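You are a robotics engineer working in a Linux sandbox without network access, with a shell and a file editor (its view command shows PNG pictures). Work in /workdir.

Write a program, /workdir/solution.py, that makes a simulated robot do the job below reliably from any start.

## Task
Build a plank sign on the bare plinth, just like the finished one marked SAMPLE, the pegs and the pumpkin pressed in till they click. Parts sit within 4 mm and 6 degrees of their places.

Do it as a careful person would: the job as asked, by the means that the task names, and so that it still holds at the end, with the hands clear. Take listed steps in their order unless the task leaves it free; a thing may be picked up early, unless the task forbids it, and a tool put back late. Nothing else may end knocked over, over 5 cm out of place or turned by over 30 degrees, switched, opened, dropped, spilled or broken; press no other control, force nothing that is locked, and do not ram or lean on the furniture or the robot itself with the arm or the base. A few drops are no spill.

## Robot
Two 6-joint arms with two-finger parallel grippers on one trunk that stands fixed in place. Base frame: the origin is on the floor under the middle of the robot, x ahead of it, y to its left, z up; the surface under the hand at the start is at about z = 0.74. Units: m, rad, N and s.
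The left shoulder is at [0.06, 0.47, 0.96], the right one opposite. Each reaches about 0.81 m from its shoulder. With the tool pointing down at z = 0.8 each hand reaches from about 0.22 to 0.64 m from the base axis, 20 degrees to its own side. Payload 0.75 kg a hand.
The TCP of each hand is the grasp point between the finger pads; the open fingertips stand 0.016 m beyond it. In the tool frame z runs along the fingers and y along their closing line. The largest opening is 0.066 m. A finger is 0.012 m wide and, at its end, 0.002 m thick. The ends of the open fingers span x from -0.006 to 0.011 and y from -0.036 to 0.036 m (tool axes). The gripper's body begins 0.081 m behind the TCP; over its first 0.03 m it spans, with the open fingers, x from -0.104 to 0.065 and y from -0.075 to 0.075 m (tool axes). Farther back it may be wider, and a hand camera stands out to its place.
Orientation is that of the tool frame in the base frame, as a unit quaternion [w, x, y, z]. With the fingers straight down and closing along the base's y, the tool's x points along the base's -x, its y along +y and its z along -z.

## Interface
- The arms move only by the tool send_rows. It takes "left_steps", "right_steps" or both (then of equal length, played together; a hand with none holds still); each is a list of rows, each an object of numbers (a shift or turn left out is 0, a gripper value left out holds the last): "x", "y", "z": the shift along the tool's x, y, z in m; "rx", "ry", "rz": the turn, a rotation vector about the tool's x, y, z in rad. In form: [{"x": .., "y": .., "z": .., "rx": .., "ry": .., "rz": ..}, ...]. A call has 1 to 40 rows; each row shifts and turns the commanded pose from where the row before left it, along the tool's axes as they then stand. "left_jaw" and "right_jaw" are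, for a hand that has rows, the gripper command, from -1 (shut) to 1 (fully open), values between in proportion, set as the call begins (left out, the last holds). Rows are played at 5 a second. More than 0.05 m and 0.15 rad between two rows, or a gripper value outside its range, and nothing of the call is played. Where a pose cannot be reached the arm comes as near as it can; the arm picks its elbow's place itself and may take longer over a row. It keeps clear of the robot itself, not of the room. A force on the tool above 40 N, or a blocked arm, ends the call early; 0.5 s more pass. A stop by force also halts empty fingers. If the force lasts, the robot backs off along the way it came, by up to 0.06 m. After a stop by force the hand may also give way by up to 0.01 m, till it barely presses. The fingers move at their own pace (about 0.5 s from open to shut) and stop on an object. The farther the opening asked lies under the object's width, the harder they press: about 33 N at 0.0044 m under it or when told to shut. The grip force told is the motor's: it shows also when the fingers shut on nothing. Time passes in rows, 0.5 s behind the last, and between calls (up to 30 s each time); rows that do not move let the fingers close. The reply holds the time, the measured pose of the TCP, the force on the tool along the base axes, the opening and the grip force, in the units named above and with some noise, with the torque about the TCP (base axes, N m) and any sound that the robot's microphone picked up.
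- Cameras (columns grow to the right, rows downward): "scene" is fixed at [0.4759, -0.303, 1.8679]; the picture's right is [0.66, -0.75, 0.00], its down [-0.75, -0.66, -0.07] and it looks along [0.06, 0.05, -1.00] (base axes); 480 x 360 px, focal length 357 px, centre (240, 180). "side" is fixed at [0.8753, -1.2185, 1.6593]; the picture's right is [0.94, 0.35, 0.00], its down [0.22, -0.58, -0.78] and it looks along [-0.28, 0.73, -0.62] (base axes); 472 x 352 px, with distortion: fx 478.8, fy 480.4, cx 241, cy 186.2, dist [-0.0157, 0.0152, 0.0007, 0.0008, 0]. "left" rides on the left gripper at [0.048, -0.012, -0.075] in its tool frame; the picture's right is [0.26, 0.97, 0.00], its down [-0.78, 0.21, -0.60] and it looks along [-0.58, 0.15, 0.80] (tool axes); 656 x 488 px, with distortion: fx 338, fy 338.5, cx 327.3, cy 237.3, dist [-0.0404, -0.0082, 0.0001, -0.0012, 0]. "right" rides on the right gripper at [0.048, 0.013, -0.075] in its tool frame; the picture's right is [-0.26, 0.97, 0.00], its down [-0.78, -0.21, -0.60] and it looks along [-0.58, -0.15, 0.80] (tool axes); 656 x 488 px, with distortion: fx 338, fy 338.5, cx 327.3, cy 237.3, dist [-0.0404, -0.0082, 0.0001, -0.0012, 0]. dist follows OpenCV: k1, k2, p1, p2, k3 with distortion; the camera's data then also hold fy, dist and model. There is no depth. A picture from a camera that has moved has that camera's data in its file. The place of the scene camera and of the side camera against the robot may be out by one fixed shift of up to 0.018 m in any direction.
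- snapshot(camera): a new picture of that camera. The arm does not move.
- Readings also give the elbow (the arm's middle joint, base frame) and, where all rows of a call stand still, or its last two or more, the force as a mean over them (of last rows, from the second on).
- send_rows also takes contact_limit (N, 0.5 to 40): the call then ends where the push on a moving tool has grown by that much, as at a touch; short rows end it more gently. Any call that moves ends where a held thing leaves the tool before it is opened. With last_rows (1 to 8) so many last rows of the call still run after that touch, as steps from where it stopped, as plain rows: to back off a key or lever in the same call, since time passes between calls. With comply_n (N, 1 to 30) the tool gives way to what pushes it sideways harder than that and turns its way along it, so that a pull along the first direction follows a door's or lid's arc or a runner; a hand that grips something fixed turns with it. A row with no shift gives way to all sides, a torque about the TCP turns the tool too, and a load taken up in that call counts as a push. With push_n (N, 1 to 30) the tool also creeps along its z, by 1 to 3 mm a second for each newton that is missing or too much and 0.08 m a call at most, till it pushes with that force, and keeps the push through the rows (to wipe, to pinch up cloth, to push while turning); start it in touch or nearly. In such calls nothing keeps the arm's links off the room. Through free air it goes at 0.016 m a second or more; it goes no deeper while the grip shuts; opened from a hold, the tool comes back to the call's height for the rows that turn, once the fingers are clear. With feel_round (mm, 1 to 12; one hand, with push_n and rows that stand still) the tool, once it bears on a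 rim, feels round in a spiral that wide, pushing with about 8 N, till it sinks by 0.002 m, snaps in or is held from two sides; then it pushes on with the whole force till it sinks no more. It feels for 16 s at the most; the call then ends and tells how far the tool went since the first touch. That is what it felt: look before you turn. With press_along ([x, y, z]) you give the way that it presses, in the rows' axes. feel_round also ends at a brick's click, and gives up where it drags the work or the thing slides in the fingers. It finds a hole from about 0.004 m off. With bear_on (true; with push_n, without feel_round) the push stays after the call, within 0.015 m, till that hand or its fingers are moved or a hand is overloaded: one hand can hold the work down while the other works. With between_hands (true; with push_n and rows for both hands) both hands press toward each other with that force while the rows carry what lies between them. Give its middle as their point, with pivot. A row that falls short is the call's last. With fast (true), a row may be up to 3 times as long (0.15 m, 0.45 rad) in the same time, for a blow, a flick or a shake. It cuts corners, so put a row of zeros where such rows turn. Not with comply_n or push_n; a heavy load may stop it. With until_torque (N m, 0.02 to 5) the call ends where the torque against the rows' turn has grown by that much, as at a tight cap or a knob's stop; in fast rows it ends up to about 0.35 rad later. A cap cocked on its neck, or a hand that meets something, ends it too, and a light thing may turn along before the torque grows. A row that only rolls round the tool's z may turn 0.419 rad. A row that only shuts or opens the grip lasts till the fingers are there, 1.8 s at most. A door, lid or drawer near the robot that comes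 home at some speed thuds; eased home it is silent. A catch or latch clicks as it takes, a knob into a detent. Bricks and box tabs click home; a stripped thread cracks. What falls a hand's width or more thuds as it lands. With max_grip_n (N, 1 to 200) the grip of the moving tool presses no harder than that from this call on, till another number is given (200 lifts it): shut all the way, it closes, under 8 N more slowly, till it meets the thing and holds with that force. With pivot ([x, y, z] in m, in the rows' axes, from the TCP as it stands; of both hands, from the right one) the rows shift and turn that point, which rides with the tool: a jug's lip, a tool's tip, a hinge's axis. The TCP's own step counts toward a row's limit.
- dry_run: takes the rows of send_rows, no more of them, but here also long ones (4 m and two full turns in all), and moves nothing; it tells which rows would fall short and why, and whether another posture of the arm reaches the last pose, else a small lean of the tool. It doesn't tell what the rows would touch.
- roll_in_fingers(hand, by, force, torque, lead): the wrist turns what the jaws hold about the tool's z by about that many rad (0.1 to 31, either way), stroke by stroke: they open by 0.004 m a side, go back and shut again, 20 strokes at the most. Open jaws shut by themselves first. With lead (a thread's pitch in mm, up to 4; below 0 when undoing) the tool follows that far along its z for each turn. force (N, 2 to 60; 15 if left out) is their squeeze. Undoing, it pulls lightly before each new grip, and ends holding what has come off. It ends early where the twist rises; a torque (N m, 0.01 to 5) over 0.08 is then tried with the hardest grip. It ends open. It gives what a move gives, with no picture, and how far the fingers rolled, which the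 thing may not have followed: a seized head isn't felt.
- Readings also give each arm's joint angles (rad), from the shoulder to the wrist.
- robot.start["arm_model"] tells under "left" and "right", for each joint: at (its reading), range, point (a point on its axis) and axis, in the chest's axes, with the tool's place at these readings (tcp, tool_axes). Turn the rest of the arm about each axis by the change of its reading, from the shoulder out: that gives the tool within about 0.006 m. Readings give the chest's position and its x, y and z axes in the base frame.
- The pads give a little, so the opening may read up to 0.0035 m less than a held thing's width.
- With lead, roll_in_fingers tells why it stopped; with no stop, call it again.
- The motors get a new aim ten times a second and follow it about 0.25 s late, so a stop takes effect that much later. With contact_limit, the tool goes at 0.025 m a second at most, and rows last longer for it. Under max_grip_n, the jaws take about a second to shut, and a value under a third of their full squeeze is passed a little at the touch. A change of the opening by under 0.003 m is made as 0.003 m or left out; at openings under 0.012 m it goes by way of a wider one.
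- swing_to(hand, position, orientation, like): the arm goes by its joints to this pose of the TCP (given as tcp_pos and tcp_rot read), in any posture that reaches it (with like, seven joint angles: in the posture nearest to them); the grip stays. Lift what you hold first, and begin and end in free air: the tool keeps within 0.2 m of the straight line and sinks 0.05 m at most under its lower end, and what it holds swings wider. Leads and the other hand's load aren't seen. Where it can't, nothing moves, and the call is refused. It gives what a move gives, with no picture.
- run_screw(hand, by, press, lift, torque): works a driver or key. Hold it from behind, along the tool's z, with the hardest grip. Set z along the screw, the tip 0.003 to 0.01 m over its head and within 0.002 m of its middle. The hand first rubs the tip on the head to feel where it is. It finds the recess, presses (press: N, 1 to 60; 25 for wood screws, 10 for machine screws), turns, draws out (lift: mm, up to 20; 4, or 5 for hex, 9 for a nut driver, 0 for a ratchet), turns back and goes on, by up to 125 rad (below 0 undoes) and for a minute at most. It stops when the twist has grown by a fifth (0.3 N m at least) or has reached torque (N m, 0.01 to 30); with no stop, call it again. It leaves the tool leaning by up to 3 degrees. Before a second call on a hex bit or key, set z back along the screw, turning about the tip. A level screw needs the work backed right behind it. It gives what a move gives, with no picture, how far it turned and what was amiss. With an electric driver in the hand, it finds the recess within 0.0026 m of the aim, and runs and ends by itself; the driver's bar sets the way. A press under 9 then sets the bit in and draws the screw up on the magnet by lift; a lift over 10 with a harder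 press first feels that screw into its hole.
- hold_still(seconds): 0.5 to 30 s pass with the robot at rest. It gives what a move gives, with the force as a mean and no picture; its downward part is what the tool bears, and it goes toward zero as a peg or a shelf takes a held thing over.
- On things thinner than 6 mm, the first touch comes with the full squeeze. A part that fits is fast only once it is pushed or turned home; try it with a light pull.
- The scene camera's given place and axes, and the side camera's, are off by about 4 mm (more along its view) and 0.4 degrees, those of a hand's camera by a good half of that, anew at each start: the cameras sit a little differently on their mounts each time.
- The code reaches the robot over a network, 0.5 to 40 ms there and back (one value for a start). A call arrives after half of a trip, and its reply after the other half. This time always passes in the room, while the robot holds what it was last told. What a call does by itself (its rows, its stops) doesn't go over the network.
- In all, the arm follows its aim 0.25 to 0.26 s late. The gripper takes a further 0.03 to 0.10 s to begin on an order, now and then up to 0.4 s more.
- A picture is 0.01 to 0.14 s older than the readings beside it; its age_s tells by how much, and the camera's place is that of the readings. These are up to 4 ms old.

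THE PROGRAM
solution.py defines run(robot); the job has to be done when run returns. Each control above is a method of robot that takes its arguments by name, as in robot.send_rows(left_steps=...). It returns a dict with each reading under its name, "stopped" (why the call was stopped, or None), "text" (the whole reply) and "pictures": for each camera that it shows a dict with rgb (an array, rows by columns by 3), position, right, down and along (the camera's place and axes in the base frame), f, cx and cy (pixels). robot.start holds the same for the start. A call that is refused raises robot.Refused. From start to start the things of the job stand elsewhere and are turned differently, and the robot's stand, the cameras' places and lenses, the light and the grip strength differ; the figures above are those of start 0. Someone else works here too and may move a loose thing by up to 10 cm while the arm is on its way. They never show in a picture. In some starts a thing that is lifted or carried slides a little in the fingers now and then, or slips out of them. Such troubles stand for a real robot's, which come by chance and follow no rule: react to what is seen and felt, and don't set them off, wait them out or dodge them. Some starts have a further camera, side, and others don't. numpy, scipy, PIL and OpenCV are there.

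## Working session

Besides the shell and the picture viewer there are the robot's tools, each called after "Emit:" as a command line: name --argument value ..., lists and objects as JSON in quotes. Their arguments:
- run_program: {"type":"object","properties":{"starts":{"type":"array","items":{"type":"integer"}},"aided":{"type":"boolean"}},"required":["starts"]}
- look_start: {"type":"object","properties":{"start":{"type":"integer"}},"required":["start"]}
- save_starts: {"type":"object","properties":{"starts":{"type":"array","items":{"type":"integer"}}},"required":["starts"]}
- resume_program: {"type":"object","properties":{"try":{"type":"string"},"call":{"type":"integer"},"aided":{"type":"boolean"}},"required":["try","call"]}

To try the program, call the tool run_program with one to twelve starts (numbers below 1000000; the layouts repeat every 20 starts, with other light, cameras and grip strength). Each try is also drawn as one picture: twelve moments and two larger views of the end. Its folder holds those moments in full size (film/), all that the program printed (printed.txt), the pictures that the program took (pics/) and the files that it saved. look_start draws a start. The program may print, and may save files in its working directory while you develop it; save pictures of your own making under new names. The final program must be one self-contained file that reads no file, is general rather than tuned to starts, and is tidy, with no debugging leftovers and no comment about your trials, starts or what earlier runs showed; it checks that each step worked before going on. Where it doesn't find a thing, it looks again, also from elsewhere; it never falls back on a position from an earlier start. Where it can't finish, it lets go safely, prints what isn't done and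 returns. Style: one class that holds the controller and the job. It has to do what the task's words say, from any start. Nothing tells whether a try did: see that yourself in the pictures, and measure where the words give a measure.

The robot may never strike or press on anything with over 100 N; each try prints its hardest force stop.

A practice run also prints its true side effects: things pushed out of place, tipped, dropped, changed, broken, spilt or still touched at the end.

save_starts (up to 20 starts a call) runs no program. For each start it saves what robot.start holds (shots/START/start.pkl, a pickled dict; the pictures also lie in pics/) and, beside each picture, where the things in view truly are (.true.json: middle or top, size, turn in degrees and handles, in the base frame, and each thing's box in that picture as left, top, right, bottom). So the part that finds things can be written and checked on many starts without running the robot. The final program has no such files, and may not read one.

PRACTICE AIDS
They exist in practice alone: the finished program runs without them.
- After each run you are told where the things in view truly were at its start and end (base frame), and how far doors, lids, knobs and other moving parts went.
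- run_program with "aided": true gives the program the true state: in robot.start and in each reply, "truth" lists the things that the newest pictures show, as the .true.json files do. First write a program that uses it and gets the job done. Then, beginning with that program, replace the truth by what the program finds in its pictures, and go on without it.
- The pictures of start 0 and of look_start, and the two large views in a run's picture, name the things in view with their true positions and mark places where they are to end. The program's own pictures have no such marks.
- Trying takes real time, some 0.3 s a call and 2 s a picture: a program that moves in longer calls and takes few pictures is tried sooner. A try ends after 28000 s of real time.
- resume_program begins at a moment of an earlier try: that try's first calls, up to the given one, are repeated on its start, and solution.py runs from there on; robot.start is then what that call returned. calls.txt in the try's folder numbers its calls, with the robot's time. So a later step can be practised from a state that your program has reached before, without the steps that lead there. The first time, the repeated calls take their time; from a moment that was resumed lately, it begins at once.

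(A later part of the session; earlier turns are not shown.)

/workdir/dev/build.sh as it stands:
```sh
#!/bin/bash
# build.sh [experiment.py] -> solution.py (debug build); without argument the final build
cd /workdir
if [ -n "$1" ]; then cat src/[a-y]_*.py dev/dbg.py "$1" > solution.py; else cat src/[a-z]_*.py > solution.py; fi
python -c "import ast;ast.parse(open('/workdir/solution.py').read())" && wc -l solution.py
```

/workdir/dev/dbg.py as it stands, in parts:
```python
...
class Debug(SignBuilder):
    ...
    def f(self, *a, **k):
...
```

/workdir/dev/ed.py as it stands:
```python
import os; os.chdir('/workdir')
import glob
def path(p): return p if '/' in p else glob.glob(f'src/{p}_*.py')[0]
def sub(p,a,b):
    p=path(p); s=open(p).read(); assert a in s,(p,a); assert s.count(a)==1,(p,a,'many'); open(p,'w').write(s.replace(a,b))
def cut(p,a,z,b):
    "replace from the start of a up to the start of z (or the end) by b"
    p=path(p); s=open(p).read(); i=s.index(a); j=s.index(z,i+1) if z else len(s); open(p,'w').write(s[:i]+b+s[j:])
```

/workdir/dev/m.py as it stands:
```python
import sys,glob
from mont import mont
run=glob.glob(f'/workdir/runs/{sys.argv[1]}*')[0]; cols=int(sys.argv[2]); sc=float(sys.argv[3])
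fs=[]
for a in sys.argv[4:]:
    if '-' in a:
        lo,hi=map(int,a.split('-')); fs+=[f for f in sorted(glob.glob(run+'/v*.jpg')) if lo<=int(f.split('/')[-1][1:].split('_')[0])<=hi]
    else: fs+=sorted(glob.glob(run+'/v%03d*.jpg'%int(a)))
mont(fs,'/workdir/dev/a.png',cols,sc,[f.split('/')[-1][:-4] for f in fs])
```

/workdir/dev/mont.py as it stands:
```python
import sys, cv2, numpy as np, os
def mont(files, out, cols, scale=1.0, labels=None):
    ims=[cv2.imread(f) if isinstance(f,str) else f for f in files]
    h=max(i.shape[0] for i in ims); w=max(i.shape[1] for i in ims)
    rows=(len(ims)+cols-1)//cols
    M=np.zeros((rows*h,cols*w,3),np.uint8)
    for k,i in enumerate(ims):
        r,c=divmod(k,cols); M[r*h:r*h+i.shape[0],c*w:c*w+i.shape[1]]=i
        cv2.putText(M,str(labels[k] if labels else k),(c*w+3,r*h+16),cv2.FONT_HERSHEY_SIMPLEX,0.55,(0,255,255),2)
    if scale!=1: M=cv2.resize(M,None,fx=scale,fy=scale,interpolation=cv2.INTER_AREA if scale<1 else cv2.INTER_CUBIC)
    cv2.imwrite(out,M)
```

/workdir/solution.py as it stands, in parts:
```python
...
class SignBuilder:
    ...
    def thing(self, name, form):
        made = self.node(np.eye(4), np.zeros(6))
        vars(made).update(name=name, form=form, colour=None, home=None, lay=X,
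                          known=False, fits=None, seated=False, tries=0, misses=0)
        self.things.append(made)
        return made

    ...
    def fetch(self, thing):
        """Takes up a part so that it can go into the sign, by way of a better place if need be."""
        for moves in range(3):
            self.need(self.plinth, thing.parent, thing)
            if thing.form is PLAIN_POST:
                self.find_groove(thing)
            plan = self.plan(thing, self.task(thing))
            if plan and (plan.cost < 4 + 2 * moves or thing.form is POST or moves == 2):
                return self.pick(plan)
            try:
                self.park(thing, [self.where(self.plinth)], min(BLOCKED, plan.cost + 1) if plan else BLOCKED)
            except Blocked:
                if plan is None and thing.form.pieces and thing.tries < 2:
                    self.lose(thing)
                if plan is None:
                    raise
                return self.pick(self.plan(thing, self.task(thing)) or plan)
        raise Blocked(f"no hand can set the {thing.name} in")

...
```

```bash
cd /workdir; grep -n "" runs/072_start307/log.txt | sed -n '/park rail @46/,/search rail/p' | cut -c1-260; cd dev; python3 m.py 072 3 0.6 46-62
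```

```text
47:> park rail @46 t=335
48:> pick @46 t=335
49:  hold left cost 1.6 at [0. 0. 0.] z [ 0.  0. -1.] y [0. 1. 0.] skew 0
50:  see 48 left d 0.6mm 0.1deg ok: 6 bad: []
51:  settle 51 tries 1 left 2.9
52:  settle 52 tries 1 left 1.6
53:  shut 53 w 31.1 grip 33.300
54:   STOP 54 stopped in row 5 (left hand): the held thing left the tool; the commanded pose is now the measured one
55:! pick Trouble('the left arm was stopped: stopped in row 5 (left hand): the held thing left the tool; the commanded pose is now the measured one')
56:! park Trouble('the left arm was stopped: stopped in row 5 (left hand): the held thing left the tool; the commanded pose is now the measured one')
57:! draw_near Trouble('the left arm was stopped: stopped in row 5 (left hand): the held thing left the tool; the commanded pose is now the measured one')
58:!! 54 the left arm was stopped: stopped in row 5 (left hand): the held thing left the tool; the commanded pose is now the measured one @ draw_near>park>pick>steer>steer>follow>send
59:> recover left @54 t=356
60:!! 55 the rail is not where it should be @ lose
61:> recover right @56 t=357
62:> draw_near @56 t=357
63:> at_home rail @56 t=357
64:< at_home False cpu 0.0
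65:> search rail @59 t=371
```

View /workdir/dev/a.png

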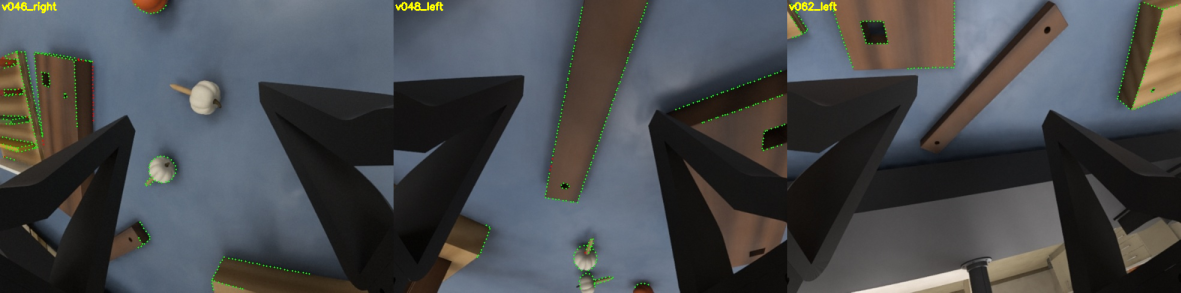

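```bash
cd /workdir; for r in runs/05[0-5]_* runs/063_* runs/070_*; do [ -f $r/log.txt ] && grep -H "^!! " $r/log.txt | grep -i "left the tool\|slipped\|keep still" | cut -c6-220; done; echo; cat runs/05[0-5]_*/log.txt runs/063_*/log.txt runs/070_*/log.txt | grep "^!! " | sed 's/^!! [0-9]* //; s/ @.*//' | cut -c1-60 | sort | uniq -c | sort -rn; ls -d runs/05[0-5]_* runs/063_* runs/070_* | wc -l
```

```text
052_start151/log.txt:!! 297 the plank doesn't keep still in the hand @ mount>mount>seat_plank>line_up
054_start160/log.txt:!! 74 the rail has slipped @ draw_near>park>lay_down><genexpr>><genexpr>>hover>travel>follow>follow>send
054_start160/log.txt:!! 125 the pumpkin has slipped @ mount>mount>fetch>pick>send
054_start161/log.txt:!! 98 the right arm was stopped: stopped in row 8 (right hand): the held thing left the tool; the commanded pose is now the measured one @ mount>mount>fetch>park>pick>pick>steer>steer>follow>fol
054_start161/log.txt:!! 380 the peg has slipped @ mount>mount>hover>travel>follow>follow>send
054_start162/log.txt:!! 131 the post has slipped @ mount>mount>hover>travel>follow>follow>send
054_start164/log.txt:!! 164 the plank has slipped @ mount>mount>hover>travel>follow>follow>send
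054_start166/log.txt:!! 89 the pumpkin has slipped @ mount>mount>fetch>park>pick>send
054_start169/log.txt:!! 277 the plank has slipped @ mount>mount>fetch>pick>send
054_start170/log.txt:!! 246 the plank has slipped @ mount>mount>fetch>pick>send
054_start170/log.txt:!! 266 the plank has slipped @ mount>mount>hover>travel>follow>follow>send
054_start173/log.txt:!! 104 the pumpkin has slipped @ mount>mount>hover>travel>follow>follow>send
054_start174/log.txt:!! 130 the post has slipped @ mount>mount>hover>travel>follow>follow>send
054_start178/log.txt:!! 90 the post has slipped @ mount>mount>hover>travel>follow>follow>send
055_start184/log.txt:!! 99 the right arm was stopped: stopped in row 8 (right hand): the held thing left the tool; the commanded pose is now the measured one @ draw_near>drag>steer>steer>follow>send
063_start234/log.txt:!! 308 the rail doesn't keep still in the hand @ mount>mount>seat_rail>line_up
063_start234/log.txt:!! 320 the rail doesn't keep still in the hand @ mount>mount>seat_rail>line_up

     15 the pumpkin is not where it should be
     11 the pumpkin can't be moved to a better place
     10 the pumpkin has shifted
      9 the plank is not where it should be
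      8 the peg is not where it should be
      6 the pumpkin is nowhere to be seen
      6 the post is not where it should be
      6 a post's groove can't be made out
      5 the post can't be moved to a better place
      5 the post can't be made out in the hand
      5 the plinth is not where it should be
      5 the grasp missed the peg
      4 the rail is not where it should be
      4 the rail can't be made out in the hand
      4 the pumpkin doesn't click
      4 the plank has slipped
      4 the plank has shifted
      4 the peg has shifted
      4 the grasp missed the pumpkin
      3 the pumpkin has slipped
      3 the post has slipped
      2 the right arm was stopped: stopped in row 8 (right hand): th
      2 the rail doesn't keep still in the hand
      2 the pumpkin can't be set in the way it is held
      2 the post doesn't find its hole
      2 the plank is nowhere to be seen
      2 the fingers have no room with the pumpkin as it is held
      1 there is no place to lay the post down
      1 the right arm was stopped: stopped in row 9 (right hand): th
      1 the rail is not in its place
      1 the rail has slipped
      1 the rail has shifted
      1 the plinth has shifted
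      1 the plank rack is nowhere to be seen
      1 the plank doesn't keep still in the hand
      1 the plank can't be moved to a better place
      1 the peg has slipped
      1 the peg doesn't click
      1 the peg can't be moved to a better place
      1 the colours on the plank rack can't be made out
63
```

```bash
cd /workdir/dev; cat > e_.py <<'EOF'
from ed import *
sub('j', "if plan is None and thing.form.pieces and thing.tries < 2:", "if plan is None and thing.tries < 2:")
EOF
python3 e_.py; cd ..; bash dev/build.sh; python3 -c "import solution"; cp solution.py dev/final_c.py; awk 'length>120' solution.py | wc -l
```

```text
2467 solution.py
0
```

Emit:
run_program --starts '[312,313,314,315,316,317,318,319,322,325,327,336]'

```text
start 312: the program ran to its end; ended at 1116 s after 407 calls; force stops 0; side effects: none; picture: runs/073_start312/film.png
truly, at the start (base frame, m): bare sign plinth middle [0.687, -0.16, 0.753], turned 158.0 degrees; grooved post middle [0.49, -0.431, 0.856], turned -179.0 degrees; grooved post middle [0.492, -0.521, 0.856], turned -89.0 degrees; green plank middle [0.444, 0.085, 0.764], turned -92.0 degrees; orange plank middle [0.547, 0.082, 0.764], turned -92.0 degrees; white plank middle [0.34, 0.088, 0.764], turned -92.0 degrees; red plank middle [0.495, 0.083, 0.764], turned -92.0 degrees; yellow plank middle [0.392, 0.086, 0.764], turned -92.0 degrees; sign cap rail middle [0.444, -0.185, 0.748], turned -92.0 degrees; cream pumpkin peg middle [0.355, -0.204, 0.754], turned 71.0 degrees; cream pumpkin peg middle [0.683, -0.442, 0.754], turned 62.0 degrees; orange wooden pumpkin middle [0.55, -0.371, 0.762], turned -42.0 degrees; plank rack middle [0.444, 0.085, 0.746], turned -92.0 degrees;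 post and peg rack middle [0.441, -0.477, 0.758], turned -89.0 degrees
truly, at the end (base frame, m): bare sign plinth middle [0.388, -0.133, 0.753], turned 165.0 degrees; grooved post middle [0.286, -0.128, 0.846], turned -15.0 degrees; grooved post middle [0.479, -0.18, 0.846], turned 165.0 degrees; green plank middle [0.383, -0.154, 0.784], turned 165.0 degrees; orange plank middle [0.382, -0.154, 0.82], turned 165.0 degrees; white plank middle [0.382, -0.155, 0.856], turned 165.0 degrees; red plank middle [0.382, -0.154, 0.892], turned 165.0 degrees; yellow plank middle [0.382, -0.154, 0.928], turned 165.0 degrees; sign cap rail middle [0.382, -0.154, 0.955], turned 165.0 degrees; cream pumpkin peg middle [0.483, -0.181, 0.962], turned -165.0 degrees; cream pumpkin peg middle [0.282, -0.127, 0.962], turned -75.0 degrees; orange wooden pumpkin middle [0.313, -0.086, 0.777], turned -29.0 degrees; post and peg rack middle [0.441, -0.477, 0.758], turned -89.0 degrees
The sign is built.

start 313: the program ran to its end; ended at 1091 s after 388 calls; force stops 0; side effects: none; picture: runs/073_start313/film.png
truly, at the start (base frame, m): bare sign plinth middle [0.574, 0.047, 0.753], turned 123.0 degrees; grooved post middle [0.596, -0.2, 0.856], turned -153.0 degrees; grooved post middle [0.637, -0.28, 0.856], turned -63.0 degrees; green plank middle [0.511, 0.335, 0.764], turned -97.0 degrees; orange plank middle [0.614, 0.323, 0.764], turned -97.0 degrees; white plank middle [0.408, 0.348, 0.764], turned -97.0 degrees; red plank middle [0.563, 0.329, 0.764], turned -97.0 degrees; yellow plank middle [0.46, 0.342, 0.764], turned -97.0 degrees; sign cap rail middle [0.279, 0.079, 0.748], turned 94.0 degrees; cream pumpkin peg middle [0.267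, -0.23, 0.754], turned -116.0 degrees; cream pumpkin peg middle [0.396, 0.05, 0.754], turned 126.0 degrees; orange wooden pumpkin middle [0.372, -0.126, 0.762], turned 170.0 degrees; plank rack middle [0.511, 0.335, 0.746], turned -97.0 degrees
truly, at the end (base frame, m): bare sign plinth middle [0.282, 0.051, 0.753], turned 89.0 degrees; grooved post middle [0.262, 0.152, 0.846], turned -92.0 degrees; grooved post middle [0.258, -0.048, 0.846], turned 89.0 degrees; green plank middle [0.259, 0.052, 0.784], turned 89.0 degrees; orange plank middle [0.26, 0.053, 0.82], turned 89.0 degrees; white plank middle [0.26, 0.053, 0.856], turned 89.0 degrees; red plank middle [0.26, 0.053, 0.892], turned 89.0 degrees; yellow plank middle [0.259, 0.053, 0.928], turned 89.0 degrees; sign cap rail middle [0.259, 0.051, 0.955], turned 89.0 degrees; cream pumpkin peg middle [0.257, -0.052, 0.962], turned -75.0 degrees; cream pumpkin peg middle [0.262, 0.156, 0.962], turned 72.0 degrees; orange wooden pumpkin middle [0.31, 0.136, 0.777], turned 44.0 degrees
The sign is built.

start 314: the program ran to its end; ended at 1084 s after 398 calls; force stops 0; side effects: none; picture: runs/073_start314/film.png
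truly, at the start (base frame, m): bare sign plinth middle [0.621, -0.067, 0.753], turned -70.0 degrees; grooved post middle [0.535, -0.355, 0.856], turned 180.0 degrees; grooved post middle [0.535, -0.445, 0.856], turned -90.0 degrees; green plank middle [0.493, 0.239, 0.764], turned -97.0 degrees; orange plank middle [0.596, 0.226, 0.764], turned -97.0 degrees; white plank middle [0.389, 0.252, 0.764], turned -97.0 degrees; red plank middle [0.544, 0.233, 0.764], turned -97.0 degrees; yellow plank middle [0.441, 0.246, 0.764], turned -97.0 degrees; sign cap rail middle [0.438, -0.057, 0.748], turned 96.0 degrees; cream pumpkin peg middle [0.352, -0.296, 0.754], turned -165.0 degrees; cream pumpkin peg middle [0.685, -0.401, 0.754], turned -63.0 degrees; orange wooden pumpkin middle [0.342, -0.42, 0.762], turned 0.0 degrees; plank rack middle [0.493, 0.239, 0.746], turned -97.0 degrees; post and peg rack middle [0.485, -0.4, 0.758], turned -90.0 degrees
truly, at the end (base frame, m): bare sign plinth middle [0.359, 0.0, 0.753], turned -11.0 degrees; grooved post middle [0.264, 0.041, 0.846], turned -11.0 degrees; grooved post middle [0.461, 0.002, 0.846], turned 169.0 degrees; green plank middle [0.363, 0.021, 0.784], turned -11.0 degrees; orange plank middle [0.363, 0.021, 0.82], turned -11.0 degrees; white plank middle [0.364, 0.021, 0.856], turned -11.0 degrees; red plank middle [0.363, 0.021, 0.892], turned -11.0 degrees; yellow plank middle [0.362, 0.021, 0.928], turned -11.0 degrees; sign cap rail middle [0.364, 0.022, 0.955], turned 169.0 degrees; cream pumpkin peg middle [0.261, 0.041, 0.963], turned -176.0 degrees; cream pumpkin peg middle [0.465, 0.001, 0.962], turned -100.0 degrees; orange wooden pumpkin middle [0.437, -0.042, 0.777], turned -64.0 degrees
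The sign is built.

start 315: the program ran to its end; ended at 979 s after 359 calls; force stops 0; side effects: none; picture: runs/073_start315/film.png
truly, at the start (base frame, m): bare sign plinth middle [0.586, -0.192, 0.753], turned -4.0 degrees; grooved post middle [0.489, -0.469, 0.856], turned -179.0 degrees; grooved post middle [0.491, -0.559, 0.856], turned -89.0 degrees; green plank middle [0.449, 0.098, 0.764], turned -77.0 degrees; orange plank middle [0.55, 0.121, 0.764], turned -77.0 degrees; white plank middle [0.347, 0.075, 0.764], turned -77.0 degrees; red plank middle [0.5, 0.11, 0.764], turned -77.0 degrees; yellow plank middle [0.398, 0.087, 0.764], turned -77.0 degrees; sign cap rail middle [0.38, -0.333, 0.748], turned 165.0 degrees; cream pumpkin peg middle [0.352, -0.192, 0.754], turned 135.0 degrees; cream pumpkin peg middle [0.62, -0.45, 0.754], turned -33.0 degrees; orange wooden pumpkin middle [0.545, -0.317, 0.762], turned 29.0 degrees; plank rack middle [0.449, 0.098, 0.746], turned -77.0 degrees; post and peg rack middle [0.44, -0.516, 0.758], turned -89.0 degrees
truly, at the end (base frame, m): bare sign plinth middle [0.339, -0.146, 0.753], turned -47.0 degrees; grooved post middle [0.286, -0.058, 0.846], turned -47.0 degrees; grooved post middle [0.424, -0.204, 0.846], turned 134.0 degrees; green plank middle [0.355, -0.132, 0.784], turned -47.0 degrees; orange plank middle [0.355, -0.131, 0.82], turned -47.0 degrees; white plank middle [0.355, -0.131, 0.856], turned -47.0 degrees; red plank middle [0.355, -0.131, 0.892], turned -47.0 degrees; yellow plank middle [0.355, -0.131, 0.928], turned -47.0 degrees; sign cap rail middle [0.355, -0.13, 0.955], turned -47.0 degrees; cream pumpkin peg middle [0.427, -0.207, 0.962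], turned -109.0 degrees; cream pumpkin peg middle [0.284, -0.055, 0.962], turned -152.0 degrees; orange wooden pumpkin middle [0.378, -0.226, 0.777], turned -22.0 degrees; post and peg rack middle [0.44, -0.516, 0.758], turned -89.0 degrees
The sign is built.

start 316: the program ran to its end; ended at 1191 s after 428 calls; force stops 0; side effects: none; picture: runs/073_start316/film.png
truly, at the start (base frame, m): bare sign plinth middle [0.369, 0.279, 0.753], turned 84.0 degrees; grooved post middle [0.527, -0.227, 0.856], turned 172.0 degrees; grooved post middle [0.515, -0.316, 0.856], turned -98.0 degrees; green plank middle [0.625, 0.364, 0.764], turned -100.0 degrees; orange plank middle [0.727, 0.345, 0.764], turned -100.0 degrees; white plank middle [0.522, 0.383, 0.764], turned -100.0 degrees; red plank middle [0.676, 0.354, 0.764], turned -100.0 degrees; yellow plank middle [0.573, 0.373, 0.764], turned -100.0 degrees; sign cap rail middle [0.526, 0.045, 0.748], turned 172.0 degrees; cream pumpkin peg middle [0.249, -0.212, 0.754], turned -140.0 degrees; cream pumpkin peg middle [0.704, -0.137, 0.754], turned 6.0 degrees; orange wooden pumpkin middle [0.595, -0.058, 0.762], turned -174.0 degrees; plank rack middle [0.625, 0.364, 0.746], turned -100.0 degrees; post and peg rack middle [0.472, -0.265, 0.758], turned -98.0 degrees
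truly, at the end (base frame, m): bare sign plinth middle [0.311, 0.057, 0.753], turned 92.0 degrees; grooved post middle [0.286, 0.157, 0.846], turned -88.0 degrees; grooved post middle [0.292, -0.043, 0.846], turned 92.0 degrees; green plank middle [0.289, 0.056, 0.784], turned 92.0 degrees; orange plank middle [0.289, 0.056, 0.82], turned 92.0 degrees; white plank middle [0.289, 0.056, 0.856], turned 92.0 degrees; red plank middle [0.289, 0.057, 0.892], turned 92.0 degrees; yellow plank middle [0.29, 0.056, 0.928], turned 92.0 degrees; sign cap rail middle [0.288, 0.057, 0.955], turned 92.0 degrees; cream pumpkin peg middle [0.292, -0.047, 0.963], turned -66.0 degrees; cream pumpkin peg middle [0.286, 0.161, 0.964], turned -88.0 degrees; orange wooden pumpkin middle [0.334, 0.143, 0.777], turned -87.0 degrees
The sign is built.

start 317: the program ran to its end; ended at 1109 s after 404 calls; force stops 0; side effects: none; picture: runs/073_start317/film.png
truly, at the start (base frame, m): bare sign plinth middle [0.586, -0.16, 0.753], turned 21.0 degrees; grooved post middle [0.535, -0.355, 0.856], turned 180.0 degrees; grooved post middle [0.535, -0.445, 0.856], turned -90.0 degrees; green plank middle [0.565, 0.244, 0.764], turned -89.0 degrees; orange plank middle [0.669, 0.245, 0.764], turned -89.0 degrees; white plank middle [0.461, 0.243, 0.764], turned -89.0 degrees; red plank middle [0.617, 0.245, 0.764], turned -89.0 degrees; yellow plank middle [0.513, 0.244, 0.764], turned -89.0 degrees; sign cap rail middle [0.41, 0.004, 0.748], turned 0.0 degrees; cream pumpkin peg middle [0.36, -0.296, 0.754], turned 55.0 degrees; cream pumpkin peg middle [0.72, -0.324, 0.754], turned -59.0 degrees; orange wooden pumpkin middle [0.354, -0.452, 0.762], turned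 160.0 degrees; post and peg rack middle [0.485, -0.4, 0.758], turned -90.0 degrees; plank rack middle [0.565, 0.244, 0.746], turned -89.0 degrees
truly, at the end (base frame, m): bare sign plinth middle [0.352, -0.017, 0.753], turned -4.0 degrees; grooved post middle [0.254, 0.011, 0.846], turned -4.0 degrees; grooved post middle [0.453, -0.001, 0.846], turned 177.0 degrees; green plank middle [0.354, 0.005, 0.784], turned -4.0 degrees; orange plank middle [0.354, 0.005, 0.82], turned -4.0 degrees; white plank middle [0.353, 0.005, 0.856], turned -3.0 degrees; red plank middle [0.354, 0.004, 0.892], turned -4.0 degrees; yellow plank middle [0.353, 0.004, 0.928], turned -3.0 degrees; sign cap rail middle [0.353, 0.004, 0.955], turned -3.0 degrees; cream pumpkin peg middle [0.457, -0.002, 0.962], turned -84.0 degrees; cream pumpkin peg middle [0.25, 0.011, 0.962], turned -63.0 degrees; orange wooden pumpkin middle [0.435, -0.049, 0.777], turned -108.0 degrees
The sign is built.

start 318: the program ran to its end; ended at 1250 s after 436 calls; force stops 0; side effects: none; picture: runs/073_start318/film.png
truly, at the start (base frame, m): bare sign plinth middle [0.402, -0.121, 0.753], turned -17.0 degrees; grooved post middle [0.563, -0.457, 0.856], turned -159.0 degrees; grooved post middle [0.594, -0.542, 0.856], turned -69.0 degrees; green plank middle [0.56, 0.138, 0.764], turned -113.0 degrees; orange plank middle [0.655, 0.097, 0.764], turned -113.0 degrees; white plank middle [0.464, 0.179, 0.764], turned -113.0 degrees; red plank middle [0.608, 0.117, 0.764], turned -113.0 degrees; yellow plank middle [0.512, 0.158, 0.764], turned -113.0 degrees; sign cap rail middle [0.329, -0.398, 0.748], turned 77.0 degrees; cream pumpkin peg middle [0.668,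 -0.219, 0.754], turned -110.0 degrees; cream pumpkin peg middle [0.466, -0.253, 0.754], turned 25.0 degrees; orange wooden pumpkin middle [0.679, -0.57, 0.762], turned 16.0 degrees; plank rack middle [0.56, 0.138, 0.746], turned -113.0 degrees; post and peg rack middle [0.532, -0.517, 0.758], turned -69.0 degrees
truly, at the end (base frame, m): bare sign plinth middle [0.29, 0.045, 0.753], turned 95.0 degrees; grooved post middle [0.259, 0.143, 0.846], turned -85.0 degrees; grooved post middle [0.277, -0.056, 0.846], turned 95.0 degrees; green plank middle [0.268, 0.043, 0.784], turned 95.0 degrees; orange plank middle [0.268, 0.043, 0.82], turned 95.0 degrees; white plank middle [0.268, 0.044, 0.856], turned 95.0 degrees; red plank middle [0.268, 0.044, 0.892], turned 95.0 degrees; yellow plank middle [0.268, 0.044, 0.928], turned 95.0 degrees; sign cap rail middle [0.269, 0.043, 0.955], turned -85.0 degrees; cream pumpkin peg middle [0.259, 0.147, 0.962], turned -152.0 degrees; cream pumpkin peg middle [0.277, -0.061, 0.962], turned -151.0 degrees; orange wooden pumpkin middle [0.308, 0.132, 0.777], turned 52.0 degrees
The sign is built.

start 319: the program ran to its end; ended at 1034 s after 390 calls; force stops 0; side effects: none; picture: runs/073_start319/film.png
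truly, at the start (base frame, m): bare sign plinth middle [0.553, 0.012, 0.753], turned -90.0 degrees; grooved post middle [0.516, -0.232, 0.856], turned -175.0 degrees; grooved post middle [0.523, -0.322, 0.856], turned -85.0 degrees; green plank middle [0.41, 0.298, 0.764], turned -82.0 degrees; orange plank middle [0.513, 0.313, 0.764], turned -82.0 degrees; white plank middle [0.307, 0.283, 0.764], turned -82.0 degrees; red plank middle [0.462, 0.305, 0.764], turned -82.0 degrees; yellow plank middle [0.359, 0.29, 0.764], turned -82.0 degrees; sign cap rail middle [0.38, 0.004, 0.748], turned -55.0 degrees; cream pumpkin peg middle [0.615, -0.349, 0.754], turned -93.0 degrees; cream pumpkin peg middle [0.248, -0.165, 0.754], turned 78.0 degrees; orange wooden pumpkin middle [0.279, -0.059, 0.762], turned 20.0 degrees; plank rack middle [0.41, 0.298, 0.746], turned -82.0 degrees; post and peg rack middle [0.47, -0.281, 0.758], turned -85.0 degrees
truly, at the end (base frame, m): bare sign plinth middle [0.363, 0.073, 0.753], turned -178.0 degrees; grooved post middle [0.464, 0.055, 0.846], turned -178.0 degrees; grooved post middle [0.264, 0.048, 0.846], turned 2.0 degrees; green plank middle [0.365, 0.052, 0.784], turned -178.0 degrees; orange plank middle [0.364, 0.051, 0.82], turned -178.0 degrees; white plank middle [0.364, 0.052, 0.856], turned -178.0 degrees; red plank middle [0.364, 0.052, 0.892], turned -178.0 degrees; yellow plank middle [0.364, 0.052, 0.928], turned -178.0 degrees; sign cap rail middle [0.364, 0.052, 0.955], turned -178.0 degrees; cream pumpkin peg middle [0.26, 0.048, 0.962], turned -127.0 degrees; cream pumpkin peg middle [0.468, 0.055, 0.962], turned -100.0 degrees; orange wooden pumpkin middle [0.277, 0.097, 0.777], turned -155.0 degrees
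The sign is built.

start 322: the program ran to its end; ended at 1089 s after 410 calls; force stops 0; side effects: none; picture: runs/073_start322/film.png
truly, at the start (base frame, m): bare sign plinth middle [0.637, 0.091, 0.753], turned -5.0 degrees; grooved post middle [0.606, -0.154, 0.856], turned 157.0 degrees; grooved post middle [0.572, -0.237, 0.856], turned -113.0 degrees; green plank middle [0.506, 0.375, 0.764], turned -77.0 degrees; orange plank middle [0.607, 0.398, 0.764], turned -77.0 degrees; white plank middle [0.404, 0.353, 0.764], turned -77.0 degrees; red plank middle [0.557, 0.387, 0.764], turned -77.0 degrees; yellow plank middle [0.455, 0.364, 0.764], turned -77.0 degrees; sign cap rail middle [0.32, 0.077, 0.748], turned 27.0 degrees; cream pumpkin peg middle [0.363, -0.111, 0.754], turned -135.0 degrees; cream pumpkin peg middle [0.31, -0.261, 0.754], turned 20.0 degrees; orange wooden pumpkin middle [0.256, 0.051, 0.778], turned 159.0 degrees; plank rack middle [0.506, 0.375, 0.746], turned -77.0 degrees; post and peg rack middle [0.543, -0.176, 0.758], turned -113.0 degrees; finished sample sign middle [0.759, 0.39, 0.867], turned -78.0 degrees
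truly, at the end (base frame, m): bare sign plinth middle [0.353, 0.035, 0.753], turned 30.0 degrees; grooved post middle [0.429, 0.104, 0.846], turned -150.0 degrees; grooved post middle [0.256, 0.004, 0.846], turned 29.0 degrees; green plank middle [0.342, 0.054, 0.784], turned 30.0 degrees; orange plank middle [0.343, 0.054, 0.82], turned 30.0 degrees; white plank middle [0.342, 0.054, 0.856], turned 30.0 degrees; red plank middle [0.342, 0.054, 0.892], turned 30.0 degrees; yellow plank middle [0.342, 0.054, 0.928], turned 30.0 degrees; sign cap rail middle [0.343, 0.054, 0.955], turned -150.0 degrees; cream pumpkin peg middle [0.433, 0.106, 0.962], turned -79.0 degrees; cream pumpkin peg middle [0.252, 0.002, 0.962], turned -74.0 degrees; orange wooden pumpkin middle [0.44, 0.055, 0.777], turned 157.0 degrees
The sign is built.

start 325: the program ran to its end; ended at 1113 s after 390 calls; force stops 0; side effects: none; picture: runs/073_start325/film.png
truly, at the start (base frame, m): bare sign plinth middle [0.414, 0.009, 0.753], turned 178.0 degrees; grooved post middle [0.519, -0.326, 0.856], turned 169.0 degrees; grooved post middle [0.502, -0.414, 0.856], turned -101.0 degrees; green plank middle [0.497, 0.218, 0.764], turned -89.0 degrees; orange plank middle [0.601, 0.22, 0.764], turned -89.0 degrees; white plank middle [0.393, 0.215, 0.764], turned -89.0 degrees; red plank middle [0.549, 0.219, 0.764], turned -89.0 degrees; yellow plank middle [0.445, 0.217, 0.764], turned -89.0 degrees; sign cap rail middle [0.625, -0.156, 0.748], turned -88.0 degrees; cream pumpkin peg middle [0.402, -0.139, 0.754], turned 124.0 degrees; cream pumpkin peg middle [0.392, -0.279, 0.775], turned -63.0 degrees; orange wooden pumpkin middle [0.559, -0.111,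 0.762], turned -80.0 degrees; plank rack middle [0.497, 0.218, 0.746], turned -89.0 degrees; finished sample sign middle [0.78, 0.262, 0.867], turned -49.0 degrees
truly, at the end (base frame, m): bare sign plinth middle [0.294, 0.058, 0.753], turned 100.0 degrees; grooved post middle [0.289, -0.043, 0.846], turned 100.0 degrees; grooved post middle [0.256, 0.154, 0.846], turned -80.0 degrees; green plank middle [0.272, 0.055, 0.784], turned 100.0 degrees; orange plank middle [0.272, 0.055, 0.82], turned 100.0 degrees; white plank middle [0.272, 0.056, 0.856], turned 99.0 degrees; red plank middle [0.272, 0.055, 0.892], turned 100.0 degrees; yellow plank middle [0.272, 0.055, 0.928], turned 100.0 degrees; sign cap rail middle [0.273, 0.055, 0.955], turned -80.0 degrees; cream pumpkin peg middle [0.255, 0.158, 0.962], turned -137.0 degrees; cream pumpkin peg middle [0.29, -0.047, 0.962], turned 57.0 degrees; orange wooden pumpkin middle [0.305, 0.147, 0.777], turned 97.0 degrees
The sign is built.

start 327: the program ran to its end; ended at 969 s after 354 calls; force stops 0; side effects: none; picture: runs/073_start327/film.png
truly, at the start (base frame, m): bare sign plinth middle [0.465, 0.094, 0.753], turned 0.0 degrees; grooved post middle [0.397, -0.252, 0.856], turned -158.0 degrees; grooved post middle [0.431, -0.336, 0.856], turned -68.0 degrees; green plank middle [0.456, 0.31, 0.764], turned -77.0 degrees; orange plank middle [0.558, 0.333, 0.764], turned -77.0 degrees; white plank middle [0.355, 0.288, 0.764], turned -77.0 degrees; red plank middle [0.507, 0.322, 0.764], turned -77.0 degrees; yellow plank middle [0.406, 0.299, 0.764], turned -77.0 degrees; sign cap rail middle [0.3, -0.066, 0.748], turned 140.0 degrees; cream pumpkin peg middle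 [0.59, -0.124, 0.754], turned 167.0 degrees; cream pumpkin peg middle [0.487, -0.09, 0.754], turned 167.0 degrees; orange wooden pumpkin middle [0.68, -0.07, 0.762], turned -65.0 degrees; plank rack middle [0.456, 0.31, 0.746], turned -77.0 degrees; post and peg rack middle [0.368, -0.313, 0.758], turned -68.0 degrees
truly, at the end (base frame, m): bare sign plinth middle [0.365, 0.041, 0.753], turned 2.0 degrees; grooved post middle [0.464, 0.065, 0.846], turned -178.0 degrees; grooved post middle [0.264, 0.059, 0.846], turned 2.0 degrees; green plank middle [0.365, 0.062, 0.784], turned 1.0 degrees; orange plank middle [0.365, 0.062, 0.82], turned 2.0 degrees; white plank middle [0.365, 0.062, 0.856], turned 2.0 degrees; red plank middle [0.365, 0.062, 0.892], turned 2.0 degrees; yellow plank middle [0.365, 0.062, 0.928], turned 2.0 degrees; sign cap rail middle [0.365, 0.062, 0.955], turned 2.0 degrees; cream pumpkin peg middle [0.26, 0.059, 0.962], turned -112.0 degrees; cream pumpkin peg middle [0.468, 0.065, 0.962], turned -96.0 degrees; orange wooden pumpkin middle [0.689, -0.062, 0.762], turned -5.0 degrees
Not set in: pumpkin (the pumpkin can't be moved to a better place).

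start 336: the program ran to its end; ended at 1241 s after 438 calls; force stops 0; side effects: none; picture: runs/073_start336/film.png
truly, at the start (base frame, m): bare sign plinth middle [0.369, 0.279, 0.753], turned 84.0 degrees; grooved post middle [0.527, -0.227, 0.856], turned 172.0 degrees; grooved post middle [0.515, -0.316, 0.856], turned -98.0 degrees; green plank middle [0.625, 0.364, 0.764], turned -100.0 degrees; orange plank middle [0.727, 0.345, 0.764], turned -100.0 degrees; white plank middle [0.522, 0.383, 0.764], turned -100.0 degrees; red plank middle [0.676, 0.354, 0.764], turned -100.0 degrees; yellow plank middle [0.573, 0.373, 0.764], turned -100.0 degrees; sign cap rail middle [0.526, 0.045, 0.748], turned 172.0 degrees; cream pumpkin peg middle [0.249, -0.212, 0.754], turned -140.0 degrees; cream pumpkin peg middle [0.704, -0.137, 0.754], turned 6.0 degrees; orange wooden pumpkin middle [0.595, -0.058, 0.762], turned -174.0 degrees; post and peg rack middle [0.472, -0.265, 0.758], turned -98.0 degrees; plank rack middle [0.625, 0.364, 0.746], turned -100.0 degrees
truly, at the end (base frame, m): bare sign plinth middle [0.313, 0.055, 0.753], turned 88.0 degrees; grooved post middle [0.294, 0.156, 0.846], turned -92.0 degrees; grooved post middle [0.289, -0.044, 0.846], turned 88.0 degrees; green plank middle [0.292, 0.056, 0.784], turned 88.0 degrees; orange plank middle [0.292, 0.056, 0.82], turned 88.0 degrees; white plank middle [0.292, 0.057, 0.856], turned 88.0 degrees; red plank middle [0.292, 0.057, 0.892], turned 89.0 degrees; yellow plank middle [0.292, 0.056, 0.928], turned 89.0 degrees; sign cap rail middle [0.292, 0.056, 0.955], turned 89.0 degrees; cream pumpkin peg middle [0.289, -0.048, 0.962], turned -57.0 degrees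; cream pumpkin peg middle [0.294, 0.16, 0.962], turned 151.0 degrees; orange wooden pumpkin middle [0.341, 0.14, 0.777], turned -144.0 degrees
The sign is built.
```

```bash
cd /workdir; sed -n '/^FINGER/,/^PLATFORM/p' src/b_shapes.py; grep -n "def pointing" -A8 src/a_geometry.py; grep -n "def strain" -A14 src/a_geometry.py; grep -n "^PEG\b\|^PEG,\|^PUMPKIN\b\|^PEG =\|^PUMPKIN =\|SHAFT =\|, SHAFT\b" src/b_shapes.py | head; grep -n "def knob" -A22 src/b_shapes.py; ls runs/073_start327/pics/*.png | sed -n 25,50p | xargs -n1 basename | tr '\n' ' '; grep -h -A3 "HEARD.*snap" runs/070_*/log.txt | grep "guide" | cut -c1-150 | head -20
```

```text
FINGER = shape([solid([(x, y, 0.016) for x in (-0.003, 0.0105) for y in (0, 0.0025)]
                      + [(x, y, -0.045) for x in (-0.031, 0.023) for y in (0, 0.029)]),
                box((-0.031, 0.023), (0, 0.035), (-0.08, -0.045))], spacing=0.005)
PALM = shape([box((-0.037, 0.027), (-0.075, 0.075), (-0.098, -0.076)),
              box((0.03, 0.066), (-0.026, 0.026), (-0.1, -0.073)),
              box((-0.115, -0.037), (-0.027, 0.027), (-0.14, -0.095)),
              box((-0.037, 0.035), (-0.036, 0.036), (-0.225, -0.098))], spacing=0.01)
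LOWER_LINK = shape([box((-FOREARM - 0.03, 0.025), (-0.036, 0.036), (-0.036, 0.036))])
UPPER_LINK = shape([box((-0.07, 0.03), (-0.045, 0.045), (-0.12, UPPER_ARM + 0.03))])
PLATFORM = shape([box((-0.4, OVERHANG), (-0.9, 0.9), (0.775, 0.84))], spacing=1)
171:def pointing(place, heading, tilt=0.0, roll=0.0):
172-    """A tool pose with the fingers down, then tilted toward the heading, then rolled."""
173-    return shift(place) @ turn(heading * Z) @ turn((np.pi - tilt) * Y) @ turn(roll * Z)
174-
175-
176-def spaced(path, pace):
177-    """The postures after the first, filled in so that each is one row from the one before."""
178-    found = []
179-    for a, b in zip(path, path[1:]):
158:def strain(q):
159-    """How awkward postures are: infinite beyond the joints' limits, small well within them."""
160-    room = np.minimum(q - LOWEST, HIGHEST - q)
161-    near = np.exp(-np.maximum(room, 0) / 0.17)
162-    return np.where((room > 0).all(-1), near @ (1, 1, 2, 1, 1, 1) + 4 * near[..., 1] ** 12, np.inf)
163-
164-
165-def friction(q):
166-    """How far from each joint its aim has to lie to bear the arm, and within what band of that it sticks."""
167-    load = 23 * np.sin(q[1] + CRANK) + 13 * np.sin(q[1] + q[2]) + 2
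168-    return np.array([[0, 1.5 - load, -5, 0, 0, 0], [2.5, 4.5 + 0.58 * abs(load), 8, 2, 2, 0]]) / 1000
169-
170-
171-def pointing(place, heading, tilt=0.0, roll=0.0):
172-    """A tool pose with the fingers down, then tilted toward the heading, then rolled."""
4:FACES, SHAFT = 14, 0.0053
84:    pin = zip([0.0011, SHAFT / 2, SHAFT / 2], [tip, tip + 0.007, 0])
121:PEG = knob(0.0157, 0.0107, 0.0338, 0.007, CREAM)
122:PUMPKIN = knob(0.0227, 0.0155, 0.021, 0.01, ORANGE)
261:        pinches = [(along, depth, SHAFT) for along in (0.022, 0.026, 0.03) for depth in (0.005, 0.003)]
79:def knob(radius, half_height, shaft, stem, colour):
80-    """A pumpkin head on a pointed shaft, about the head's middle; seated, the head stays a little proud."""
81-    tip = -half_height - shaft
82-    arc, around = np.linspace(-np.pi / 2, np.pi / 2, 11), np.arange(28) * np.pi / 14
83-    head = zip(radius * (0.47 + 0.53 * np.cos(arc)), half_height * np.sin(arc))
84-    pin = zip([0.0011, SHAFT / 2, SHAFT / 2], [tip, tip + 0.007, 0])
85-    pieces = [np.array([(r * np.cos(a), r * np.sin(a), z) for r, z in line for a in around]) for line in (head, pin)]
86-    solids = [drum(radius, -half_height, half_height, colour), drum(SHAFT / 2, tip, -half_height, TAN),
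87-              drum(0.002, half_height, half_height + stem, SHADE)]
88-    made = shape(solids, pieces=pieces)
89-    made.radius, made.tip, made.half_height, made.roll = radius, tip, half_height, ROLL
90-    made.depth = shaft - 0.0012
91-    made.rests = [shift(0, 0, radius * 0.93) @ turn(-tilt * Y) for tilt in (1.47, 1)] + [shift(0, 0, -tip)]
92-    return made
93-
94-
95-PLINTH_TOP, SOCKET_X, SOCKET_Y, SOCKET_HALF = 0.026, 0.1, 0.022, 0.0095
96-POST_TOP, POST_HALF, TENON, TENON_HALF = 0.181, 0.013, 0.022, 0.009
97-PLANK_HALF, PLANK_HIGH, PLANKS = 0.095, 0.036, 5
98-RAIL_HALF, PEG_X, POST_HOLE, PUMPKIN_AT = 0.008, 0.104, -0.004, (0.085, -0.026)
99-RAIL_Z = PLINTH_TOP + POST_TOP + RAIL_HALF
100-MOUTH = [(0.013, -0.0072), (0.004, -0.0072), (0.004, 0.0072), (0.013, 0.0072)]
101-
080_left.png 095_left.png 099_scene.png 101_right.png 104_right.png 106_right.png 118_left.png 121_left.png 126_left.png 129_left.png 132_left.png 136_left.png 139_right.png 150_left.png 153_left.png 158_left.png 161_left.png 164_left.png 168_right.png 181_scene.png 184_right.png 186_right.png 190_left.png 193_left.png 205_right.png 208_right.png   guide 157 f 12 miss [0.2 0.2 1. ] rot [ 0.2 -0.   0. ] F [-1 -2 14] lead [ 0 39 14 -8 -4 -2] w 42.7
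  guide 158 f 3 miss [ 0.2  0.4 -0.1] rot [ 0.  -0.   0.1] F [-4 -7  2] lead [ 0 10  2 -3  0  2] w 42.7
  guide 392 f 12 miss [-0.2  0.5 -7.3] rot [0.8 0.1 0. ] F [ 0 -9  5] lead [ 1 22 10 21  1  0] w 28.6
  guide 393 f 3 miss [-0.2 -0.7  0.2] rot [-0.   0.4  0.2] F [1 1 2] lead [ 0  7  4 12  0  2] w 28.6
  guide 128 f 12 miss [ 0.2  1.3 -0.2] rot [-0.  -0.3  0.1] F [ 2  0 10] lead [ -2  38  18  14 -14  -3] w 42.3
  guide 129 f 3 miss [ 0.3  1.3 -0. ] rot [-0.  -0.4  0.4] F [ 2 -1  1] lead [  0   8   6  20  -4 -11] w 42.3
  guide 347 f 12 miss [ 0.   0.4 -1.8] rot [-0.2  0.3 -0.1] F [-5 -3 13] lead [ -1  32  15 -23 -10  -3] w 29.0
  guide 348 f 3 miss [-0.1  0.5  0. ] rot [ 0.2  0.1 -0.1] F [2 4 4] lead [ -1   8   3 -14  -4   6] w 29.0
  guide 379 f 12 miss [ 0.3  0.8 -7.5] rot [-0.4  0.4  0.1] F [ 1  2 10] lead [  0  32  19 -14  12   4] w 29.0
  guide 380 f 3 miss [0.3 0.9 0.2] rot [-0.   0.1  0. ] F [-10 -10  -2] lead [ 0  6 14 -2 -3 -2] w 29.0
  guide 171 f 12 miss [0.7 0.3 0.2] rot [ 0.1 -0.4 -0.2] F [ 1  0 12] lead [  0  40  10 -26  -6   4] w 41.7
  guide 172 f 3 miss [ 0.6  0.3 -0.1] rot [ 0.1 -0.2 -0.2] F [ 2 -5  2] lead [ -1  10   1 -10  -1   0] w 41.7
  guide 409 f 8 miss [ 1.2 -0.5  0.7] rot [ 0.1 -0.2  0. ] F [3 2 9] lead [  2  20  12 -16 -14   1] w 28.6
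  guide 410 f 3 miss [ 1.3 -0.4  0.1] rot [ 0.3 -0.1 -0.2] F [6 4 2] lead [  2   5   4 -12  -7   7] w 28.6
  guide 442 f 8 miss [ 0.5 -0.3  0.8] rot [ 0.2 -0.1 -0.1] F [4 3 8] lead [  1  30  10 -25  -5   5] w 28.8
  guide 443 f 3 miss [ 0.2 -0.1  0.2] rot [ 0.2 -0.1 -0.2] F [0 1 2] lead [  0  12   0 -14   0   7] w 28.8
  guide 110 f 12 miss [-0.1 -0.9  0.3] rot [-0.   0.2 -0.1] F [ 0 -4 14] lead [  1  32   5 -10 -20   0] w 41.5
  guide 111 f 3 miss [-0.1 -0.6 -0.1] rot [-0.   0.1 -0.1] F [-2 -4  3] lead [ 0  8 -1 -6 -5  2] w 41.5
  guide 341 f 12 miss [ 1.1  0.7 -0.4] rot [-0.1 -0.4  0.3] F [ 5  9 17] lead [ 1 31 14 27  4  4] w 28.9
  guide 342 f 3 miss [ 1.   0.4 -0.1] rot [-0.1 -0.4  0.1] F [-1 -2  1] lead [ 0  6  4 12  0 -1] w 28.9
```

```bash
cd /workdir; python3 - <<'EOF'
import glob,cv2,numpy as np
d='/workdir/runs/073_start327/pics/'
al=sorted(glob.glob(d+'*.png'))
print([f.split('/')[-1][:-4] for f in al[18:28]])
fs=[f for f in al if int(f.split('/')[-1][:3]) in (57,59,61,62,63,64,99,101,104,106) ][:4]+[glob.glob(d+f'{n:03d}_*.png')[0] for n in (101,104,106,184)]
ims=[cv2.putText(cv2.resize(cv2.imread(f),(360,270)),f.split('/')[-1],(4,14),0,0.5,(0,255,255)) for f in fs]
while len(ims)%4: ims.append(0*ims[0])
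cv2.imwrite('/workdir/dev/a.png',np.vstack([np.hstack(ims[i:i+4]) for i in range(0,len(ims),4)]))
EOF
awk '{printf "%s:%s:%s ", $1,$2,substr($4,1,4)}' runs/073_start327/calls.txt | cut -d' ' -f44-100; grep -h "truly" -A0 /dev/null; grep -h "sign \|true_sign\|peg.*err\|< mount" runs/070_start26[01]/log.txt | tail -8 | cut -c1-200
```

```text
['050_right', '051_right', '054_right', '057_right', '059_right', '062_left', '080_left', '095_left', '099_scene', '101_right']
44:157.4:snap 45:158.9:send 46:161.8:send 47:164.5:send 48:166.9:send 49:168.0:send 50:170.7:send 51:177.7:send 52:179.8:send 53:182.8:send 54:184.3:send 55:185.2:send 56:187.5:send 57:195.5:send 58:196.6:send 59:196.7:snap 60:197.9:send 61:199.1:send 62:201.8:send 63:204.6:send 64:207.3:send 65:208.5:send 66:212.6:send 67:213.7:send 68:216.1:send 69:219.7:send 70:220.8:send 71:220.8:snap 72:231.5:send 73:236.5:send 74:236.5:snap 75:245.5:send 76:245.5:snap 77:251.3:send 78:251.3:snap 79:262.9:send 80:263.0:snap 81:264.2:send 82:265.4:send 83:268.1:send 84:270.8:send 85:271.9:send 86:274.1:send 87:278.2:send 88:280.2:send 89:291.7:send 90:291.7:snap 91:300.7:send 92:300.7:snap 93:303.3:send 94:305.6:send 95:307.3:send 96:308.9:send 97:308.9:snap 98:311.1:send 99:312.6:send 100:312.6:snap
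  true sign cap rail [ -1.  22. 215.] 0 0
  true sign cap rail [  0.  22. 215.] -180 0
```

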